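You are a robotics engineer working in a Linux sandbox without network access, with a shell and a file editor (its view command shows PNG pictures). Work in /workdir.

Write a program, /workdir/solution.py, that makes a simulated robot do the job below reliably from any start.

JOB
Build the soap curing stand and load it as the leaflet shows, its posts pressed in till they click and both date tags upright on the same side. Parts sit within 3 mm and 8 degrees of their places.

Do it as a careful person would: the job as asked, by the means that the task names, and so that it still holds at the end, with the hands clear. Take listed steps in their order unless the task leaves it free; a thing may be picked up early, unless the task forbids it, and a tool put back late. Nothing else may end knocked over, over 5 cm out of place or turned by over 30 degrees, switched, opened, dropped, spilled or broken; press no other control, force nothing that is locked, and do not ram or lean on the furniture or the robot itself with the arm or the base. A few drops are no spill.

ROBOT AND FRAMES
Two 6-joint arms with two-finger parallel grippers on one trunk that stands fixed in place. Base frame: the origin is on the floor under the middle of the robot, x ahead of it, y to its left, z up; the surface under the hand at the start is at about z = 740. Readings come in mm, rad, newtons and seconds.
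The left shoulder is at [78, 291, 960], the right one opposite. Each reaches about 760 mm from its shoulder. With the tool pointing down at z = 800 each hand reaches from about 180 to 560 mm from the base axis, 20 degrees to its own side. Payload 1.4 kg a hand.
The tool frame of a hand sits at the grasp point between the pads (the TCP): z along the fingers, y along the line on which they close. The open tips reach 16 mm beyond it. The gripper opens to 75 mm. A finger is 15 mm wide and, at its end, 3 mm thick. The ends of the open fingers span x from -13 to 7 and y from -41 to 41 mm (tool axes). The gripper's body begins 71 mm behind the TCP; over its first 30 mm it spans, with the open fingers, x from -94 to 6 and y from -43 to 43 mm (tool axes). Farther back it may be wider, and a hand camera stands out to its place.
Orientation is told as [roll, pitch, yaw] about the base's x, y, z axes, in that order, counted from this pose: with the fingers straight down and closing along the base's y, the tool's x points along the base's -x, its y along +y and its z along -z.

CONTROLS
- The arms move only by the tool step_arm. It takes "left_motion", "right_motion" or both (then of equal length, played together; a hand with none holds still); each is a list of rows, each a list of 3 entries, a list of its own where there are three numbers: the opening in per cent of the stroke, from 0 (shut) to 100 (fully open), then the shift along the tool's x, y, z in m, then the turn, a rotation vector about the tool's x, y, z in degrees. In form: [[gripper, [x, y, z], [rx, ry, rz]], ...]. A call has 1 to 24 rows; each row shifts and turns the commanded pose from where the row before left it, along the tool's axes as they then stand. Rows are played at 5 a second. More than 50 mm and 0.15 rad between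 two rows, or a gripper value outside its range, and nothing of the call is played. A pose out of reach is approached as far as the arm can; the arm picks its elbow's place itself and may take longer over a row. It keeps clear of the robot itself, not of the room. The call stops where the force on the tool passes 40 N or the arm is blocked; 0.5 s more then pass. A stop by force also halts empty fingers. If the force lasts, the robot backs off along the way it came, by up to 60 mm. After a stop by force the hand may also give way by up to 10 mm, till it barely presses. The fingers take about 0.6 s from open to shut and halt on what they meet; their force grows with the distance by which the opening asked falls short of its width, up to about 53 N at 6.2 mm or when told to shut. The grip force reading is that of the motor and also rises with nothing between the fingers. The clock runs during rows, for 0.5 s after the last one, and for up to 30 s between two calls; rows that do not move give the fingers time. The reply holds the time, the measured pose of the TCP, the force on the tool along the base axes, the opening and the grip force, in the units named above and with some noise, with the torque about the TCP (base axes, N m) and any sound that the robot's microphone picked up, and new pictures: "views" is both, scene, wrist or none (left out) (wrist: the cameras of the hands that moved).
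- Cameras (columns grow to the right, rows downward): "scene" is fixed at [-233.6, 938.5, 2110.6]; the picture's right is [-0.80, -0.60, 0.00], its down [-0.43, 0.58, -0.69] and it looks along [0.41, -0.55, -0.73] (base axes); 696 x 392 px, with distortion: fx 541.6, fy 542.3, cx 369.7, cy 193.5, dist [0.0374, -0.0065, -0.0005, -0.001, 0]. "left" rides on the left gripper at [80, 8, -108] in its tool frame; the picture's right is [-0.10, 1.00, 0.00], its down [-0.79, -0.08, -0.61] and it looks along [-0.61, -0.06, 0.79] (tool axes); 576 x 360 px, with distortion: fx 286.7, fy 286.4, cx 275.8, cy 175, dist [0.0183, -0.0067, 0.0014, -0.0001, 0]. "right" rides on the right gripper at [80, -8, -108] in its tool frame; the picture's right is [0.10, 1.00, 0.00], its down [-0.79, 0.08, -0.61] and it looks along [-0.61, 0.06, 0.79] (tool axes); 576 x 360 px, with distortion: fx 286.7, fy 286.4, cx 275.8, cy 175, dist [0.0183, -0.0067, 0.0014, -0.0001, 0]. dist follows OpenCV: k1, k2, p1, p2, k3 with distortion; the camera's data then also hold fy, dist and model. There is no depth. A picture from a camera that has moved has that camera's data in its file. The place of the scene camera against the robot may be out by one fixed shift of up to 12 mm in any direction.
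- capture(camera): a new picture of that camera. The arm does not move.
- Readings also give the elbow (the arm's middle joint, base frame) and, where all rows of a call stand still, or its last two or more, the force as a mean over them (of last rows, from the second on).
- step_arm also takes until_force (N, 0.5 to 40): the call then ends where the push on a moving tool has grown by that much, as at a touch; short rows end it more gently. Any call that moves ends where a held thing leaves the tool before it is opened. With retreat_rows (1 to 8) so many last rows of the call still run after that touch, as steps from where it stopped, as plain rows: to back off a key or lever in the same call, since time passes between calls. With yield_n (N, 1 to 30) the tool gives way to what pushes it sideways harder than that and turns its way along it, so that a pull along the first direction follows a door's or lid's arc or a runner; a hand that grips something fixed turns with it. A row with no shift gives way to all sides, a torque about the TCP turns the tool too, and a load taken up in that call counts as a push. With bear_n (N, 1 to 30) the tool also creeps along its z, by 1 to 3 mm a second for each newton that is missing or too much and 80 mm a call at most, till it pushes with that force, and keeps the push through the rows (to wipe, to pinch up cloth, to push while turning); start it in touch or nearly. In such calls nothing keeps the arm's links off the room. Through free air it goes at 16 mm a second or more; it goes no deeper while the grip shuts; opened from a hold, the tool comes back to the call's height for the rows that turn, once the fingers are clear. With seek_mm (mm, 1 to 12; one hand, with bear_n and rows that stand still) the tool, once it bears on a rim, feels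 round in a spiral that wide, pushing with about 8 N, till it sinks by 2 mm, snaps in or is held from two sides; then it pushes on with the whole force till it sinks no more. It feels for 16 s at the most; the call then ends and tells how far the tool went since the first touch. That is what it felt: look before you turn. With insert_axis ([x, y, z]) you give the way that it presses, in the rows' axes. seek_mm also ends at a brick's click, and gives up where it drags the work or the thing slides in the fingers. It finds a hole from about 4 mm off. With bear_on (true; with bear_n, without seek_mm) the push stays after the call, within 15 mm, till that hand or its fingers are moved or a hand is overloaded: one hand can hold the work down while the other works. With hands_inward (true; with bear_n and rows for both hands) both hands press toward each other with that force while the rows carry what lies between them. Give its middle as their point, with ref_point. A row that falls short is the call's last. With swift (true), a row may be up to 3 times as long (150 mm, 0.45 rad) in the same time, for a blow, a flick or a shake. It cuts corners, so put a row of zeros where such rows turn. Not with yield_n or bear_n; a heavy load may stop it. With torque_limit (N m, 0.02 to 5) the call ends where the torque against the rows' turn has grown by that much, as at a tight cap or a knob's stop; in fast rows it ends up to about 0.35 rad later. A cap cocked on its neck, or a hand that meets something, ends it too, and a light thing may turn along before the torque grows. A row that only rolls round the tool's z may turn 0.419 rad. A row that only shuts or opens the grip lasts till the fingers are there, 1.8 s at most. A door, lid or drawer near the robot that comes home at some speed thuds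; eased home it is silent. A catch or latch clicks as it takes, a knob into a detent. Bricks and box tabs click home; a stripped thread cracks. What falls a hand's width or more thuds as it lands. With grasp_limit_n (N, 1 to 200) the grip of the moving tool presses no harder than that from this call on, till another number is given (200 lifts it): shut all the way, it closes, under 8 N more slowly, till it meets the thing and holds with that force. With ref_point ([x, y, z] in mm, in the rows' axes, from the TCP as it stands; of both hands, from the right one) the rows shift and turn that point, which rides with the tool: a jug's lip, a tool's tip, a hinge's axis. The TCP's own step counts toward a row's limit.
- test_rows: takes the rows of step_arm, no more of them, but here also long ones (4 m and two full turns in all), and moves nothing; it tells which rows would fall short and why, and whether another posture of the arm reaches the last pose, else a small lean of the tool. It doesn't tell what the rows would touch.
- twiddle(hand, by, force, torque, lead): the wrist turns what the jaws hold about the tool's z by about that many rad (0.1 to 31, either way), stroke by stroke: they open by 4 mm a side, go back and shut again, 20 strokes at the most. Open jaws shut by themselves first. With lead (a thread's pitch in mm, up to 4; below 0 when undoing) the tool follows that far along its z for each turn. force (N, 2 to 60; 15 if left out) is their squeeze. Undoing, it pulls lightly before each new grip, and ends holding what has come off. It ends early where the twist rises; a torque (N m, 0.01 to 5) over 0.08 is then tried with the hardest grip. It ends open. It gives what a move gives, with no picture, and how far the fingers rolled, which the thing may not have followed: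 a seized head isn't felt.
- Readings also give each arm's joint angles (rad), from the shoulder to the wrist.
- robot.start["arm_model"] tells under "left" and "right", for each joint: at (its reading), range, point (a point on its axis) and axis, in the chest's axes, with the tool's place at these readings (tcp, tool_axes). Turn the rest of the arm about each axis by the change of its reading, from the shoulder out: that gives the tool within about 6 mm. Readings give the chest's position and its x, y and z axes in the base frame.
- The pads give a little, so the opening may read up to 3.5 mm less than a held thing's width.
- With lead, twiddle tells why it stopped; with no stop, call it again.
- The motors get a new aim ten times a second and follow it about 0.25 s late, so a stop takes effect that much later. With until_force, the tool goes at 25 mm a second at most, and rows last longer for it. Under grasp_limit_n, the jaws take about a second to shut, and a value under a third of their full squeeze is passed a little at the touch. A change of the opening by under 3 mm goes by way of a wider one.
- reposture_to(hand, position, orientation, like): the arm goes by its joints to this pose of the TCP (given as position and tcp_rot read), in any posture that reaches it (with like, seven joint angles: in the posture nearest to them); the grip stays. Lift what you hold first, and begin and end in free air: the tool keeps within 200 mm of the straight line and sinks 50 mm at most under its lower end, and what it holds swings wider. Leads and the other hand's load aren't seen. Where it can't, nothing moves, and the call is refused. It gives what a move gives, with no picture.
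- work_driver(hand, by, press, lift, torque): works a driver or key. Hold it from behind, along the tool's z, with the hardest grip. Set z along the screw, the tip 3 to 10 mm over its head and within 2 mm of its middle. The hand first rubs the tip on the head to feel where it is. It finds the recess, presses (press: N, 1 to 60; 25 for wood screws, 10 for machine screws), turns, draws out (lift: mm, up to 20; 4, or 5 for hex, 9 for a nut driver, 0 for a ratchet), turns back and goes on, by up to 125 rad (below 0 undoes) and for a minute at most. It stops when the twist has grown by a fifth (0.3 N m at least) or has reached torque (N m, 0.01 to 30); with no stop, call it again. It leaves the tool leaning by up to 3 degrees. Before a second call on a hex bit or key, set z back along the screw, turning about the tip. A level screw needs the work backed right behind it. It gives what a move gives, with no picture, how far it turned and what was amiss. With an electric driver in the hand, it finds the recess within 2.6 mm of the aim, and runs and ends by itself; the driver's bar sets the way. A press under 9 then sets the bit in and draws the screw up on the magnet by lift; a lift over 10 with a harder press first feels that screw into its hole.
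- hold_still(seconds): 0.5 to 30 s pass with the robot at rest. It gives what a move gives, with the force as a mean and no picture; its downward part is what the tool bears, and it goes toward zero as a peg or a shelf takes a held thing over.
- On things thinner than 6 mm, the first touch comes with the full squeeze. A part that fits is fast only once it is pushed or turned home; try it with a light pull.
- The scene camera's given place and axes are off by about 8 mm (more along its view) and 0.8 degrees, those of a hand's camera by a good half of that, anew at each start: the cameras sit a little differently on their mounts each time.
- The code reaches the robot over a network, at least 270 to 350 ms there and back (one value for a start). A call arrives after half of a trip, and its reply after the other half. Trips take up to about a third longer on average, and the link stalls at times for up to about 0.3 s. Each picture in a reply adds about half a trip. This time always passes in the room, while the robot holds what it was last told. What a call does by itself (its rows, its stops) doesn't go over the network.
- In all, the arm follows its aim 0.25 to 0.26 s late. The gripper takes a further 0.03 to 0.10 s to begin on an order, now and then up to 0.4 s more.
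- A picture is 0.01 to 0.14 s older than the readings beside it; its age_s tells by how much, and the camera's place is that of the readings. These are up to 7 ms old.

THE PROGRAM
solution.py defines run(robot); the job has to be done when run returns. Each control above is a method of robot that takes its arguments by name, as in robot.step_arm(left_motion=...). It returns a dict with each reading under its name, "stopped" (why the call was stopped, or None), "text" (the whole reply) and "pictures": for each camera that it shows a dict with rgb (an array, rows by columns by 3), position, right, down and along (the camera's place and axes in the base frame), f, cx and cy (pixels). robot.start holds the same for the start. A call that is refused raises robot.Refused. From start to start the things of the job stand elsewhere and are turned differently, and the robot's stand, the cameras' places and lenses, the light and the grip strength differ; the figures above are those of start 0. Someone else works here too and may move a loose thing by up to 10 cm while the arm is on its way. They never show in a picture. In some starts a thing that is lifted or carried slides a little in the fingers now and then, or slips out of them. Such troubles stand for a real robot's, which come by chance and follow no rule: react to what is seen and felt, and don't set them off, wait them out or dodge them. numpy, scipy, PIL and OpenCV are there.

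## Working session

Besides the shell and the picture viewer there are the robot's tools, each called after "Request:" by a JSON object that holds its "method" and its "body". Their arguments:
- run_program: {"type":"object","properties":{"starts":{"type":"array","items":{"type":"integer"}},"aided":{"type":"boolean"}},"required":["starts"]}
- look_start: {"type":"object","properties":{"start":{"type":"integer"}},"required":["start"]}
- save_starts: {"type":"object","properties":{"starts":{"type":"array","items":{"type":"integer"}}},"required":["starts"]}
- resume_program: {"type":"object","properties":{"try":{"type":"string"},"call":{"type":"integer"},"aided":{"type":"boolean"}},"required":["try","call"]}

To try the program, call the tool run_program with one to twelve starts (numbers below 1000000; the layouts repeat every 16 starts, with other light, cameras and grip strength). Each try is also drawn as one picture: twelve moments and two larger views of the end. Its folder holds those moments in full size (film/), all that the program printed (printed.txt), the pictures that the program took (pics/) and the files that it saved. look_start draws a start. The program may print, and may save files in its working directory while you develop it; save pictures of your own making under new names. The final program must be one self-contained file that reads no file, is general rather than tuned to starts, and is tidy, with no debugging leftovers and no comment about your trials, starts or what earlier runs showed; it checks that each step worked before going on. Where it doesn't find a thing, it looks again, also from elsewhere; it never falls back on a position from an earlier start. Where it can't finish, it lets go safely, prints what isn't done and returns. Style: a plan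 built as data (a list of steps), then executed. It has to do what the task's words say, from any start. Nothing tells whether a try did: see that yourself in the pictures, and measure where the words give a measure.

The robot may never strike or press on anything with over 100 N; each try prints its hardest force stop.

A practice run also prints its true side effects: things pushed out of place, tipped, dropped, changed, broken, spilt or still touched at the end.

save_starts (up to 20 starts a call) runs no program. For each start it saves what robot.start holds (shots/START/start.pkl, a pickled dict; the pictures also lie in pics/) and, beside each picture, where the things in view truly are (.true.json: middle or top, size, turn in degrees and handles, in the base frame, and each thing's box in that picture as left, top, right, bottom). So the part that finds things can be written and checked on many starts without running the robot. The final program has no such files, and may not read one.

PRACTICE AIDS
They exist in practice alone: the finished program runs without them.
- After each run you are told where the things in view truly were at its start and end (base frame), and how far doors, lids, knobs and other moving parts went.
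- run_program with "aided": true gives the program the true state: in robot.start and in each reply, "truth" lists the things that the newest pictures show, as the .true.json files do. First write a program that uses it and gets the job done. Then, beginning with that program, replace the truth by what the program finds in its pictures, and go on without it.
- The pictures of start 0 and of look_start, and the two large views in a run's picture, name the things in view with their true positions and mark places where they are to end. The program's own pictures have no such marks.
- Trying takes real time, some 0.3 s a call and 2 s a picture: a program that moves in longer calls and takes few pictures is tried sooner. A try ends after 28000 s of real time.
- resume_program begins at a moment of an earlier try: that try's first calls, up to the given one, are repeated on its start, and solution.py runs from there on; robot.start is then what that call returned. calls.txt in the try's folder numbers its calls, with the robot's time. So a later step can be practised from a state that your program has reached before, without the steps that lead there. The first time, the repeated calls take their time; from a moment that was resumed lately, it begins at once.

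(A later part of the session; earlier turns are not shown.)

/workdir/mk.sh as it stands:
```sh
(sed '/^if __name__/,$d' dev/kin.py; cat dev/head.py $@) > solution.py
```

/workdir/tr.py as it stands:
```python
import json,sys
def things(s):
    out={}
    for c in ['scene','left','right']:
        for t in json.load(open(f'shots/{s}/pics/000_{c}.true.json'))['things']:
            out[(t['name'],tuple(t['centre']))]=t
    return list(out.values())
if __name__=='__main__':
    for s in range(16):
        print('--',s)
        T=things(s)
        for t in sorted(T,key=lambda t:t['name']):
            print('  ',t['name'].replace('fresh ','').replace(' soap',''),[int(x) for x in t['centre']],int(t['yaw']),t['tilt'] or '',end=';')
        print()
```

```bash
cd /workdir; ls; ls dev; wc -l dev/*.py; ls runs
```

```text
dev
k0.py
mk.sh
pics
runs
shots
solution.py
start0
tr.py
v
cam.py
e1.py
e2.py
e3.py
edge.py
head.py
kc.py
kin.py
m1.py
m2.py
m3.py
m4.py
m5.py
m6.py
m7.py
reg.py
reg2.py
sheet.py
zoom.py
   23 dev/cam.py
   18 dev/e1.py
   21 dev/e2.py
   30 dev/e3.py
   35 dev/edge.py
   26 dev/head.py
   16 dev/kc.py
   53 dev/kin.py
   15 dev/m1.py
   17 dev/m2.py
   72 dev/m3.py
   16 dev/m4.py
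   75 dev/m5.py
   12 dev/m6.py
   19 dev/m7.py
   56 dev/reg.py
  102 dev/reg2.py
   16 dev/sheet.py
   14 dev/zoom.py
  636 total
002_start3
003_start0
004_start7
005_start0
005_start11
005_start14
005_start7
```

```bash
cd /workdir; cat dev/kin.py; cat dev/head.py; cat dev/mk.sh; cat dev/cam.py; cat dev/kc.py
```

```text
import numpy as np
from scipy.spatial.transform import Rotation as Ro
R0=np.diag([-1.,1,-1])
def rx(a): c,s=np.cos(a),np.sin(a); return np.array([[1,0,0],[0,c,-s],[0,s,c]])
def ry(a): c,s=np.cos(a),np.sin(a); return np.array([[c,0,s],[0,1,0],[-s,0,c]])
def rz(a): c,s=np.cos(a),np.sin(a); return np.array([[c,-s,0],[s,c,0],[0,0,1]])
def T(R=np.eye(3),p=(0,0,0)):
    M=np.eye(4);M[:3,:3]=R;M[:3,3]=p;return M
def inv(M): return T(M[:3,:3].T,-M[:3,:3].T@M[:3,3])
def tool(p,yaw=0,lean=0,roll=0):
    "degrees; lean>0: fingers point away from the camera side"
    return T(rz(np.radians(yaw))@rx(np.radians(roll))@ry(-np.radians(lean))@R0,p)
SIDE={'left':1,'right':-1}
LO=np.array([-2.58,-1.535,0.035,-1.535,0.035,-2.059]);HI=np.array([3.01,2.059,3.05,1.535,3.106,2.059])
def fk(h,q,links=False):
    s=SIDE[h]
    P=np.array([[60,300*s,960],[80,300*s,960],[80,300*s,1224],[20,300*s,1469],[20,300*s,1543],[20,300*s,1543.]])
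    A=np.array([[0,0,-s],[0,1,0],[0,1,0],[0,1,0],[-s,0,0],[0,1,0.]])
    M=np.eye(4);L=[]
    for p,a,t in zip(P,A,q):
        r=Ro.from_rotvec(a*t).as_matrix();M=M@T(r,p-r@p);L.append((M[:3,:3]@p+M[:3,3],M[:3,:3]@a))
    M=M@T(np.array([[1,0,0],[0,0,-s],[0,s,0]]),(64,133.7*s,1543))
    return (M,L) if links else M
def ik(h,M):
    s=SIDE[h];R=M[:3,:3]
    W=M[:3,3]-44*R[:,0]-166.3*R[:,2]-[60,300*s,960]
    az=np.arctan2(W[1],W[0]);Rl=rz(-az)@R
    z=Rl[:,2];ph=np.arctan2(z[0],z[2])%(2*np.pi)
    r=np.hypot(W[0],W[1])-20-74*np.sin(ph);hh=W[2]-74*np.cos(ph)
    d=np.hypot(r,hh);a,b=264,np.hypot(60,245)
    c=(d*d-a*a-b*b)/(2*a*b)
    if abs(c)>1: return None,a+b-d
    e=np.arccos(c);q2=np.arctan2(r,hh)-np.arctan2(b*np.sin(e),a+b*c);q3=e+np.arctan2(60,245)
    q4=ph-q2-q3
    R4=ry(-ph)@Rl
    q5=np.arctan2(R4[2,2],-s*R4[1,2])
    R5=rx(s*q5)@R4@np.array([[1,0,0],[0,0,-s],[0,s,0]]).T
    q6=np.arctan2(R5[0,2],R5[0,0])
    return np.array([-s*az,q2,q3,q4,q5,q6]),a+b-d
def ok(h,M,m=8):
    q,sl=ik(h,M)
    return q is not None and sl>m and np.all(q>LO+.03) and np.all(q<HI-.03)
if __name__=='__main__':
    import pickle
    np.set_printoptions(precision=3,suppress=True,linewidth=160)
    S=pickle.load(open('shots/0/start.pkl','rb'))
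    for h in SIDE:
        q=np.delete(S[h+'_joint angles'],2);M=fk(h,q);print(M[:3,3],S[h+'_position'],q,ik(h,M))
        q=np.array([.3,.8,1.2,.4,1.1,-1.5]);print(ik(h,fk(h,q)))
    for z in (750,780,810,880,920,1000):
        print(z,[(l,max([r for r in range(200,800,5) if ok('right',tool([60+r,-300,z],0,l))],default=0),min([r for r in range(50,800,5) if ok('right',tool([60+r,-300,z],0,l))],default=0)) for l in (-45,-30,-15,0,15,25,35,45,55,65)])
    for lean in (0,15,25,35,45,55):
        print(lean,[(x,max([y for y in range(-300,400,5) if ok('right',tool([x,y,800],0,lean))],default=None),max([y for y in range(-300,400,5) if ok('right',tool([x,y,890],0,lean))],default=None)) for x in (400,446,486,536,586,620)])
import pickle,os,time
class Rob:
    def __init__(s,robot):
        s.r=robot;s.last=robot.start;s.log=[];s.cmd={h:s.pose(h) for h in SIDE};s.g={h:100 for h in SIDE}
    def pose(s,h):
        a=s.last[h+'_tcp_rot'];return T(rz(a[2])@ry(a[1])@rx(a[0])@R0,s.last[h+'_position'])
    def call(s,name,tag='',**k):
        t=time.time();r=getattr(s.r,name)(**k);s.log.append((name,tag,k,r,{h:s.cmd[h].copy() for h in SIDE}))
        s.last={**s.last,**r};s.dt=time.time()-t;return r
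    def rows(s,h,M,g,step=40,hold=0):
        D=inv(s.cmd[h])@M;rv=Ro.from_matrix(D[:3,:3]).as_rotvec()
        n=max(1,int(np.ceil(max(np.linalg.norm(D[:3,3])/step,np.linalg.norm(rv)/.13))))
        out=[];prev=np.eye(4)
        for i in range(1,n+1):
            C=T(Ro.from_rotvec(rv*i/n).as_matrix(),D[:3,3]*i/n);d=inv(prev)@C;prev=C
            out.append([g,(d[:3,3]/1000).tolist(),np.degrees(Ro.from_matrix(d[:3,:3]).as_rotvec()).tolist()])
        return out+[[g,[0,0,0],[0,0,0]]]*hold
    def go(s,h,M,g=None,step=40,hold=1,tag='',**k):
        if g is not None: s.g[h]=g
        rows=s.rows(h,M,s.g[h],step,hold);s.cmd[h]=M.copy()
        while len(rows)>24: s.call('step_arm',**{h+'_motion':rows[:20]});rows=rows[20:]
        r=s.call('step_arm',tag,**{h+'_motion':rows},**k)
        E=inv(M)@s.pose(h)
        print(tag,h,'t',r['time_s'],'dt %.1f'%s.dt,'tgt',M[:3,3].round(1),'err',(s.pose(h)[:3,3]-M[:3,3]).round(1),np.degrees(Ro.from_matrix(E[:3,:3]).as_rotvec()).round(1),'F',r[h+'_contact_force'],'w',r[h+'_gripper_width'],r[h+'_finger_force'],r['stopped'])
        return r
    def save(s): pickle.dump((s.r.start,s.log),open('log.pkl','wb'))
import numpy as np,cv2,json,pickle,glob
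from kin import *
from scipy.optimize import least_squares
np.set_printoptions(precision=2,suppress=True,linewidth=170)
class Cam:
    def __init__(s,p):
        s.rgb=p['rgb'];s.f=np.array([p['f'],p['fy']]);s.c=np.array([p['cx'],p['cy']]);s.k=np.array(p['dist'],float)
        R=np.array([p['right'],p['down'],p['along']]).T;u,_,v=np.linalg.svd(R);s.T=T(u@v,p['position']);s.T0=s.T.copy()
        s.K=np.array([[s.f[0],0,s.c[0]],[0,s.f[1],s.c[1]],[0,0,1]])
    def proj(s,P,M=None):
        M=s.T if M is None else M
        Q=(np.asarray(P,float)-M[:3,3])@M[:3,:3];x=Q[...,0]/Q[...,2];y=Q[...,1]/Q[...,2];r=x*x+y*y;k=s.k
        g=1+k[0]*r+k[1]*r*r
        return np.stack([x*g+2*k[2]*x*y+k[3]*(r+2*x*x),y*g+k[2]*(r+2*y*y)+2*k[3]*x*y],-1)*s.f+s.c
    def ray(s,uv,M=None):
        M=s.T if M is None else M
        n=cv2.undistortPoints(np.array(uv,float).reshape(-1,1,2),s.K,s.k).reshape(-1,2)
        d=np.c_[n,np.ones(len(n))]@M[:3,:3].T;return d/np.linalg.norm(d,axis=1)[:,None]
    def onz(s,uv,z):
        d=s.ray(uv);return s.T[:3,3]+d*((z-s.T[2,3])/d[:,2:])
def load(run,n,h):
    p=json.load(open(f'{run}/pics/{n:03d}_{h}.json'));p['rgb']=cv2.imread(f'{run}/pics/{n:03d}_{h}.png')[...,::-1].copy();return Cam(p)
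def dT(x): return T(Ro.from_rotvec(x[3:6]).as_matrix(),x[:3])
from cam import *
def mc(s):
    M=T(np.array([[-.098*s,-.7865,-.6097],[.9952,-.0772*s,-.06*s],[0,-.6127,.7903]]),[79.9,7.7*s,-108.1]);u,_,v=np.linalg.svd(M[:3,:3]);M[:3,:3]=u@v;return M
MC={h:mc(s) for h,s in SIDE.items()}
def grav(h,q):
    M,L=fk(h,q,True);pts=[((L[1][0]+L[2][0])/2,1.5,1),((L[2][0]+L[3][0])/2,1.,2),(L[3][0],.4,3),(L[4][0],.4,3),(M[:3,3]-44*M[:3,0]-100*M[:3,2],.8,5)]
    return np.array([sum(np.cross(p-L[j][0],[0,0,-9.81e-3*m])@L[j][1] for p,m,k in pts if k>=j) for j in range(6)])
def pred(h,T0,x):
    q=ik(h,T0@inv(MC[h]))[0];return fk(h,q+np.radians(x[:6]+x[12:18]*grav(h,q)))@MC[h]@dT(np.r_[x[6:9],np.radians(x[9:12])])
def kfit(h,B,useg=1):
    def res(x):
        o=[];x=x*np.r_[np.ones(12),np.ones(6)*useg]
        for a,b in B:
            D=inv(pred(h,a,x))@b;o.append(np.r_[D[:3,3],3*np.degrees(Ro.from_matrix(D[:3,:3]).as_rotvec())])
        return np.r_[np.ravel(o),x[:6]*.1,x[6:9]*.15,x[9:12]*1,x[12:]*.3]
    r=least_squares(res,np.zeros(18),loss='soft_l1',f_scale=.5);return r.x,r.fun[:len(B)*6].reshape(-1,6)cat: dev/mk.sh: No such file or directory
```

```bash
cd /workdir; cat dev/reg2.py; cat dev/edge.py; cat dev/e3.py; cat dev/sheet.py; cat dev/zoom.py; cat dev/tr.py
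```

```text
from cam import *
from kc import *
from edge import blocked,draw
from sheet import sheet
X,Y,Z=np.eye(3)
def line(a,b,n1,n2,step):
    a,b=np.array(a,float),np.array(b,float);L=np.linalg.norm(b-a);n=max(1,int(L/step));g=min(1.5/L,.5);s=g+(np.arange(n)+.5)/n*(1-2*g)
    return np.c_[a+(b-a)*s[:,None],np.tile(np.r_[n1,n2],(n,1))]
def box_edges(c,half,step):
    E=[];I=np.eye(3)
    for k in range(3):
        i,j=(k+1)%3,(k+2)%3
        for a in (-1,1):
            for b in (-1,1):
                m=np.array(c)+a*half[i]*I[i]+b*half[j]*I[j];E.append(line(m-half[k]*I[k],m+half[k]*I[k],a*I[i],b*I[j],step))
    return np.vstack(E)
def rim(x,y,z,a,b,step):
    return np.vstack([line((x+s*a,y-b,z),(x+s*a,y+b,z),Z,-s*X,step) for s in (-1,1)]+[line((x-a,y+s*b,z),(x+a,y+s*b,z),Z,-s*Y,step*1.4) for s in (-1,1)])
def ring(x,y,z,r,n=12):
    a=np.arange(n)*2*np.pi/n;d=np.c_[np.cos(a),np.sin(a),0*a];return np.c_[[x,y,z]+r*d,np.tile(Z,(n,1)),-d]
PY=[121.1,78.6,36.05,-36.05,-78.6,-121.1]
def tray(deck):
    h,t=(8,20) if deck else (18,30)
    rims=np.vstack([rim(0,y,t,36.3,12.3,5) for y in PY]+[rim(-36.1,0,t,2.1,21,4)]+[ring(a*34,b*162.1,h,6 if deck else 5.4) for a in (-1,1) for b in (-1,1)])
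    boxes=[((0,0,h/2),(50,178,h/2)),((0,0,t/2),(46,141,t/2))]
    out=np.vstack([box_edges(c,s,8) for c,s in boxes])
    if deck: boxes.append(((0,0,39),(25,5,19)))
    return rims,out,boxes
TR=[tray(0),tray(1)]
def samples(c,M,k,others=()):
    rims,out,boxes=TR[k];o=(inv(M)@c.T)[:3,3]
    v=o-out[:,:3];f1=(v*out[:,3:6]).sum(1)>0;f2=(v*out[:,6:]).sum(1)>0;sil=out[f1!=f2].copy();sw=f2[f1!=f2];sil[sw]=sil[sw][:,[0,1,2,6,7,8,3,4,5]]
    keep=np.ones(len(sil),bool)
    for cc,s in boxes:
        keep&=~blocked(sil[:,:3]+(sil[:,:3]-o),sil[:,:3],np.array(cc)-s+.3,np.array(cc)+s-.3)
    sil=sil[keep];E=np.vstack([rims,sil]);kind=np.r_[np.zeros(len(rims),int),np.ones(len(sil),int)];ok=np.ones(len(E),bool)
    for cc,s in boxes: ok&=~blocked(o,E[:,:3],np.array(cc)-s+.3,np.array(cc)+s-.3)
    R=M[:3,:3];E=np.c_[E[:,:3]@R.T+M[:3,3],E[:,3:6]@R.T,E[:,6:]@R.T];uv=c.proj(E[:,:3]);Q=(E[:,:3]-c.T[:3,3])@c.T[:3,:3]
    ok&=(Q[:,2]>30)&(abs(Q[:,0])<1.2*Q[:,2])&(abs(Q[:,1])<.8*Q[:,2])
    return E[ok],kind[ok]
def inview(uv): return (uv[:,0]>3)&(uv[:,0]<572)&(uv[:,1]>3)&(uv[:,1]<270)&~((uv[:,1]>125)&(abs(uv[:,0]-279)<22+(uv[:,1]-135)*.62))
def nrm(c,E,M=None):
    uv=c.proj(E[:,:3],M);t=c.proj(E[:,:3]+np.cross(E[:,3:6],E[:,6:])*.5,M)-uv;n=t[:,::-1]*[-1,1];n/=np.linalg.norm(n,axis=1)[:,None]+1e-9
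    return uv,n*np.sign(((c.proj(E[:,:3]+E[:,6:]*.5,M)-uv)*n).sum(1)+1e-9)[:,None]
def prep(c):
    if not hasattr(c,'im'):
        c.im=cv2.GaussianBlur(c.rgb.astype(np.float32),(0,0),.6);L=np.log(c.im+10);c.ch=[L[...,0],L[...,0]-L[...,2]]
def match(c,uv,n,kind,r):
    s=np.arange(-r-1,r+1.01,.5,dtype=np.float32);t=n[:,::-1]*[1,-1];acc=0
    for k in (-1.3,0,1.3):
        Q=(uv[:,None]+n[:,None]*s[None,:,None]+k*t[:,None]).astype(np.float32);acc=acc+cv2.remap(c.im,Q[...,0],Q[...,1],cv2.INTER_LINEAR,borderMode=cv2.BORDER_REPLICATE)/3
    L=np.log(acc+10);ch=L[...,0]-L[...,2]*kind[:,None]
    sg=ch[:,:-4]-ch[:,4:];g=np.linalg.norm(acc[:,2:]-acc[:,:-2],axis=2)
    pk=(g[:,1:-1]>=g[:,:-2])&(g[:,1:-1]>g[:,2:]);s=s[2:-2]
    sc=np.where(pk,np.sqrt(sg.clip(0,.5))*np.exp(-.5*(s/(r*.8))**2),0);i=sc.argmax(1);k=np.arange(len(i))
    a,b,d=g[k,i],g[k,i+1],g[k,i+2];off=s[i]+.25*(a-d)/np.minimum(a-2*b+d,-1e-6)
    return off.clip(-r,r),np.where(sc.max(1)>0,sg[k,i],0)
def allsamples(c,Ms):
    S=[samples(c,M,k) for k,M in enumerate(Ms)];return np.vstack([s[0] for s in S]),np.concatenate([s[1] for s in S])
def refine(c,Ms,rs=(8,6,4,3,2,2)):
    prep(c);T0=c.T.copy();x=np.zeros(6)
    for r in rs:
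        E,kind=allsamples(c,Ms);uv,n=nrm(c,E);v=inview(uv);E,kind,uv,n=E[v],kind[v],uv[v],n[v]
        if len(E)<30: return 0,0,0,None
        off,g=match(c,uv,n,kind,r);J=np.zeros((len(E),6))
        for k in range(6):
            e=np.zeros(6);e[k]=.01 if k<3 else 1e-4;J[:,k]=((c.proj(E[:,:3],c.T@dT(e))-uv)*n).sum(1)/e[k]
        w0=np.clip((g-.02)/.1,0,1);dx=np.zeros(6)
        for it in range(4):
            w=w0/(1+((off-J@dx)/(r/(2+it)))**2);H=(J*w[:,None]).T@J;dx=np.linalg.solve(H+np.diag([.003]*3+[30]*3),J.T@(w*off))
        c.T=c.T@dT(dx)
    e=off-J@dx;return (w0*np.exp(-.5*(e/.5)**2)).sum(),len(E),np.median(abs(e[w0>.5])) if (w0>.5).any() else 9,H
def coarse(c,Ms,R=48,top=6):
    prep(c);G=[]
    for ch in c.ch:
        gx=cv2.Sobel(ch,-1,1,0)/4;gy=cv2.Sobel(ch,-1,0,1)/4
        for a in np.arange(12)*np.pi/6:
            g=(-(gx*np.cos(a)+gy*np.sin(a))-abs(gx*np.sin(a)-gy*np.cos(a))-.02).clip(0,.12);G.append(cv2.GaussianBlur(cv2.dilate(g,np.ones((5,5))),(0,0),1.5))
    G=np.pad(np.array(G),((0,0),(4,4),(4,4)));E,kind=allsamples(c,Ms);E,kind=E[::3],kind[::3];res=[];r=np.arange(-6,7,3)
    for ax in np.arange(-R,R+1,16):
      for ay in np.arange(-R,R+1,16):
        for az in np.radians([-6,-4,-2,0,2,4,6]):
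            piv=np.array([0,0,0.]);M=c.T@dT(np.array([0,0,0,ax/287,ay/287,az]));uv,n=nrm(c,E,M);v=inview(uv);b=np.round(np.arctan2(n[v,1],n[v,0])/np.pi*6).astype(int)%12+12*kind[v];u=np.round(uv[v]).astype(int).clip(3,[572,356])+4
            S=G[b[:,None,None],u[:,1,None,None]+r[None,:,None],u[:,0,None,None]+r[None,None,:]].sum(0);j,i=np.unravel_index(S.argmax(),S.shape)
            res.append((S.max(),M@dT(np.array([0,0,0,r[j]/287,-r[i]/287,0]))))
    res.sort(key=lambda a:-a[0]);best=None
    for s,M in res[:top]:
        c.T=M;e=refine(c,Ms,(10,8,6,4,3,2,2))
        if best is None or e[0]>best[0][0]: best=(e,c.T)
    c.T=best[1];return best[0]
if __name__=='__main__':
    import time
    out={}
    for s in (0,7,11,14):
        st,log=pickle.load(open(f'runs/005_start{s}/log.pkl','rb'));tr={t['name']:t for t in st['truth']}
        Ms=[T(rz(np.radians(tr[n]['yaw']+90)),tr[n]['centre'][:2]+[746]) for n in ('curing stand base','upper deck')]
        for h in SIDE:
            L=[l for l in log if h in l[3]['pictures']][:29];D=[];t=time.time()
            for l in L:
                c=Cam(l[3]['pictures'][h]);e=coarse(c,Ms);D.append(dict(T0=c.T0,T=c.T,e=e,q=np.delete(l[3][h+'_joint angles'],2),F=l[3][h+'_contact_force'],tq=l[3][h+'_ft_torque'],cmd=l[4][h],tag=l[1]))
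            out[s,h]=D;print(s,h,round(time.time()-t),' '.join('%.2f'%(d['e'][0]/max(1,d['e'][1])) for d in D))
    pickle.dump(out,open('v/cal.pkl','wb'))
from cam import *
def seg(a,b,step=4,gap=1.5):
    a=np.array(a,float);b=np.array(b,float);L=np.linalg.norm(b-a);n=max(1,int(round(step[0] if isinstance(step,tuple) else L/step)))
    t=(b-a)/L;s=(np.arange(n)+.5)/n
    return np.c_[a+t*(gap+s*(L-2*gap))[:,None],np.tile(t,(n,1))]
def rect(x0,x1,y0,y1,z,nx,ny):
    return [seg((x0,y0,z),(x1,y0,z),(nx,)),seg((x0,y1,z),(x1,y1,z),(nx,)),seg((x0,y0,z),(x0,y1,z),(ny,)),seg((x1,y0,z),(x1,y1,z),(ny,))]
def circ(x,y,z,r,n=12):
    a=np.arange(n)*2*np.pi/n;return np.c_[x+r*np.cos(a),y+r*np.sin(a),0*a+z,-np.sin(a),np.cos(a),0*a]
def blocked(o,P,lo,hi):
    d=o-P
    with np.errstate(divide='ignore',invalid='ignore'):
        a=(lo-P)/d;b=(hi-P)/d
    t0=np.minimum(a,b).max(1);t1=np.maximum(a,b).min(1);return (t1>np.maximum(t0,0))&(t0<1)
def prep(c):
    if not hasattr(c,'im'): c.im=cv2.GaussianBlur(c.rgb.astype(np.float32),(0,0),.6)
    return c.im
def match(c,uv,n,r):
    im=prep(c);s=np.arange(-r-1,r+1.01,.5,dtype=np.float32);t=n[:,::-1]*[1,-1]
    acc=0
    for k in (-1.3,0,1.3):
        Q=(uv[:,None]+n[:,None]*s[None,:,None]+k*t[:,None]).astype(np.float32)
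        acc=acc+cv2.remap(im,Q[...,0],Q[...,1],cv2.INTER_LINEAR,borderMode=cv2.BORDER_REPLICATE)/3
    g=np.linalg.norm(acc[:,2:]-acc[:,:-2],axis=2)/(acc.mean((1,2))[:,None]+15);s=s[1:-1]
    pk=(g[:,1:-1]>=g[:,:-2])&(g[:,1:-1]>g[:,2:])
    sc=np.where(pk,np.sqrt(g[:,1:-1])*np.exp(-.5*(s[1:-1]/(r*.8))**2),0);i=sc.argmax(1)+1;k=np.arange(len(i))
    a,b,d=g[k,i-1],g[k,i],g[k,i+1];off=s[i]+.25*(a-d)/np.minimum(a-2*b+d,-1e-6)
    return off,np.where(sc.max(1)>0,b,0)
def normals(c,E,M=None):
    uv=c.proj(E[:,:3],M);t=c.proj(E[:,:3]+E[:,3:6]*.5,M)-uv;t/=np.linalg.norm(t,axis=1)[:,None]+1e-9;return uv,t[:,::-1]*[-1,1]
def draw(c,uv,k=2,col=(0,255,255),im=None):
    if im is None: im=cv2.resize(c.rgb,None,fx=k,fy=k,interpolation=cv2.INTER_CUBIC)
    for u in uv:
        if np.all(np.abs(u)<3000): cv2.circle(im,tuple(int(v) for v in np.round((u+.5)*k-.5)),1 if k>2 else 0,col,-1)
    return im
def run(robot):
    R=Rob(robot)
    rng=np.random.default_rng(1)
    B=[t for t in robot.start['truth'] if 'base' in t['name']][0]['centre']
    def path_ok(h,A,M):
        D=inv(A)@M;rv=Ro.from_matrix(D[:3,:3]).as_rotvec()
        return all(ok(h,A@T(Ro.from_rotvec(rv*t).as_matrix(),D[:3,3]*t)) for t in np.linspace(.1,1,10))
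    try:
        for h,o in (('right','left'),('left','right')):
            R.go(o,tool([300,420*SIDE[o],990],0,15),g=0)
            R.go(h,tool([330,B[1]+150*SIDE[h],960],0,10),g=0,views='wrist')
            n=0
            while n<22:
                p=np.array([rng.uniform(250,B[0]),B[1]+rng.uniform(-300,300),rng.uniform(890,980)])
                if p[1]*SIDE[h]<-130: continue
                M=tool(p,rng.uniform(-100,100),rng.uniform(-10,45),rng.uniform(-12,12))
                c=(M@[80,0,-108,1])[:3];a=M[:3,:3]@[-.45,0,.89];d=np.array([B[0]-50,B[1],760])-c
                if a@d/np.linalg.norm(d)<.9 or c[0]<200 or not path_ok(h,R.cmd[h],M): continue
                R.go(h,M,views='wrist');n+=1
                if n%7==0:
                    for d in ((15,15,15),(-15,-15,15)):
                        R.go(h,T(p=d)@M,hold=0);R.go(h,M,views='wrist',tag='rep')
            R.go(h,tool([330,B[1]+150*SIDE[h],960],0,10))
        R.go('left',tool([380,130,990],-80,50),g=0)
        for y,l in ((0,0),(90,0),(-70,0)):
            R.go('right',tool([400,-110,900],y,l),g=100)
            R.call('capture',camera='left')
        R.go('right',tool([400,-110,900],0,0),g=100)
        R.go('left',tool([400,100,930],-80,60),g=0,views='wrist')
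    finally: R.save()
import sys
from PIL import Image,ImageDraw
def sheet(files,out,cols=2,scale=1.0,rot=True,crop=None):
    ims=[]
    for f in files:
        im=Image.open(f).convert('RGB') if isinstance(f,str) else Image.fromarray(f)
        if rot and not (isinstance(f,str) and 'scene' in f): im=im.rotate(180)
        if crop: im=im.crop(crop)
        im=im.resize((int(im.width*scale),int(im.height*scale)),Image.LANCZOS)
        ImageDraw.Draw(im).text((3,3),f.split('/')[-1] if isinstance(f,str) else str(len(ims)),fill=(0,255,255));ims.append(im)
    w=max(i.width for i in ims);h=max(i.height for i in ims)
    W=Image.new('RGB',(w*cols,h*((len(ims)+cols-1)//cols)))
    for i,im in enumerate(ims): W.paste(im,(i%cols*w,i//cols*h))
    W.save(out)
if __name__=='__main__':
    sheet(sys.argv[3:],'v/a.png',int(sys.argv[1]),float(sys.argv[2]))
import sys,cv2,numpy as np
def zoom(im,x0,y0,x1,y1,k,gamma=1.0,grid=20):
    c=im[y0:y1,x0:x1];c=(255*(c/255.)**gamma).astype(np.uint8)
    c=cv2.resize(c,None,fx=k,fy=k,interpolation=cv2.INTER_CUBIC)
    if grid:
      for x in range((x0+grid-1)//grid*grid,x1,grid):
        X=int((x-x0+.5)*k);cv2.line(c,(X,0),(X,8),(0,255,255));cv2.putText(c,str(x),(X-10,20),0,.35,(0,255,255))
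        for y in range((y0+grid-1)//grid*grid,y1,grid): cv2.circle(c,(X,int((y-y0+.5)*k)),1,(255,255,0),-1)
      for y in range((y0+grid-1)//grid*grid,y1,grid):
        Y=int((y-y0+.5)*k);cv2.putText(c,str(y),(0,Y+4),0,.35,(0,255,255))
    return c
if __name__=='__main__':
    a=sys.argv
    cv2.imwrite(a[8] if len(a)>8 else 'v/a.png',zoom(cv2.imread(a[1]),*map(int,a[2:7]),float(a[7])))cat: dev/tr.py: No such file or directory
```

View /workdir/start0/pics/000_scene.png

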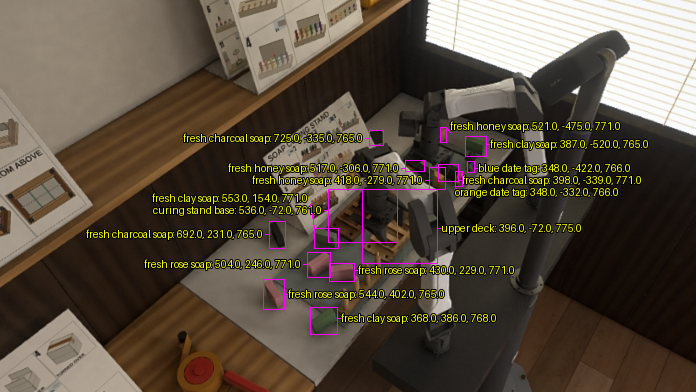

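```bash
cd /workdir; cat mk.sh; cat tr.py; ls runs/005_start0 runs/005_start0/pics | head -30; ls v; cat dev/e1.py dev/e2.py
```

```text
(sed '/^if __name__/,$d' dev/kin.py; cat dev/head.py $@) > solution.py
import json,sys
def things(s):
    out={}
    for c in ['scene','left','right']:
        for t in json.load(open(f'shots/{s}/pics/000_{c}.true.json'))['things']:
            out[(t['name'],tuple(t['centre']))]=t
    return list(out.values())
if __name__=='__main__':
    for s in range(16):
        print('--',s)
        T=things(s)
        for t in sorted(T,key=lambda t:t['name']):
            print('  ',t['name'].replace('fresh ','').replace(' soap',''),[int(x) for x in t['centre']],int(t['yaw']),t['tilt'] or '',end=';')
        print()
runs/005_start0:
calls.txt
film
film.png
log.pkl
pics
printed.txt
solution.py

runs/005_start0/pics:
000_left.json
000_left.png
000_right.json
000_right.png
000_scene.json
000_scene.png
002_right.json
002_right.png
003_right.json
003_right.png
005_right.json
005_right.png
006_right.json
006_right.png
007_right.json
007_right.png
009_right.json
009_right.png
010_right.json
010_right.png
L7.pkl
L7b.pkl
a.png
b.png
ba.pkl
cal.pkl
s0_left.png
s0_right.png
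s0_scene.png
sc0.png
sc1.png
sc2.png
sc3.png
def run(robot):
    print(os.getcwd(),os.listdir('.'),[a for a in dir(robot) if not a.startswith('_')])
    R=Rob(robot)
    try:
        h='right'
        R.go('left',tool([300,400,1000]),views='both')
        for p,y,l in [([400,-72,900],0,-15),([400,-72,850],0,-30),([400,-200,850],0,0),([400,-200,830],30,-20),([430,-72,850],0,25),([520,-72,850],0,25),([540,-72,830],0,15),([530,-200,830],0,0),([530,-200,830],0,25),([480,-72,950],0,45),([520,-150,900],0,45),([380,-332,850],0,0),([380,-380,840],0,15),([380,-380,850],-90,0),([380,-380,850],60,0)]:
            r=R.go(h,tool(p,y,l),views='wrist')
        print(r['text']);print(r.keys())
        R.go(h,tool([380,-380,950],0,0),g=30,hold=4,views='both')
        R.go(h,tool([380,-380,950],0,0),g=0,hold=4,views='both')
        R.go(h,tool([300,-400,1000],0,0),g=100,hold=4)
        h='left'
        for p,y,l in [([400,220,950],0,0),([400,180,920],0,0),([400,220,900],0,25),([400,220,900],-60,0),([400,100,900],-60,0),([400,50,900],0,-10),([450,0,900],0,25),([480,0,950],-10,45)]:
            r=R.go(h,tool(p,y,l),views='wrist')
        R.go(h,tool([400,300,950],0,0),g=30,hold=4,views='both')
        R.go(h,tool([400,300,950],0,0),g=0,hold=4,views='both')
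    finally: R.save()
def run(robot):
    R=Rob(robot)
    try:
        h='right'
        R.go('left',tool([300,400,1000]),g=0)
        R.go(h,tool([350,-200,950]),g=0)
        for p,y,l in [([400,-122,900],0,0),([400,-122,840],0,0),([390,-122,830],0,-10),([380,-260,800],0,0),([380,-260,800],45,0),([380,-260,800],90,0),([350,-200,830],80,0),([480,-250,810],0,0),([510,-250,810],0,0),([500,-250,810],45,0),([500,-180,810],90,10),([470,-122,830],0,5),([500,-122,810],0,10),([480,-122,850],0,25),([540,-122,850],0,25),([480,-122,850],0,25),([330,-382,830],0,0),([330,-430,830],0,10),([310,-430,830],-80,0),([310,-430,830],0,0),([310,-420,830],80,0)]:
            M=tool(p,y,l)
            if not ok(h,M): print('skip',p,y,l);continue
            r=R.go(h,M,views='wrist')
        M=tool([450,-300,870],0,20);R.go(h,M)
        for d in [(1,0,0),(1,0,0),(1,0,0),(1,0,0),(-1,0,0),(-1,0,0),(-1,0,0),(-1,0,0),(0,1,0),(0,1,0),(0,1,0),(0,1,0),(0,-1,0),(0,-1,0),(0,-1,0),(0,-1,0),(0,0,1),(0,0,1),(0,0,1),(0,0,-1),(0,0,-1),(0,0,-1)]:
            M=T(p=d)@M;R.go(h,M,hold=0,tag='small')
        R.go(h,tool([300,-400,1000],0,0))
        h='left'
        for p,y,l in [([330,180,950],0,0),([350,150,900],0,0),([300,120,890],0,10),([330,150,890],-60,0),([330,100,890],-90,0),([300,150,890],60,0),([350,0,900],0,0),([450,0,880],0,10),([450,0,820],0,10)]:
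            M=tool(p,y,l)
            if not ok(h,M): print('skip',p,y,l);continue
            r=R.go(h,M,views='wrist')
        R.go(h,tool([400,0,950],0,10))
    finally: R.save()
```

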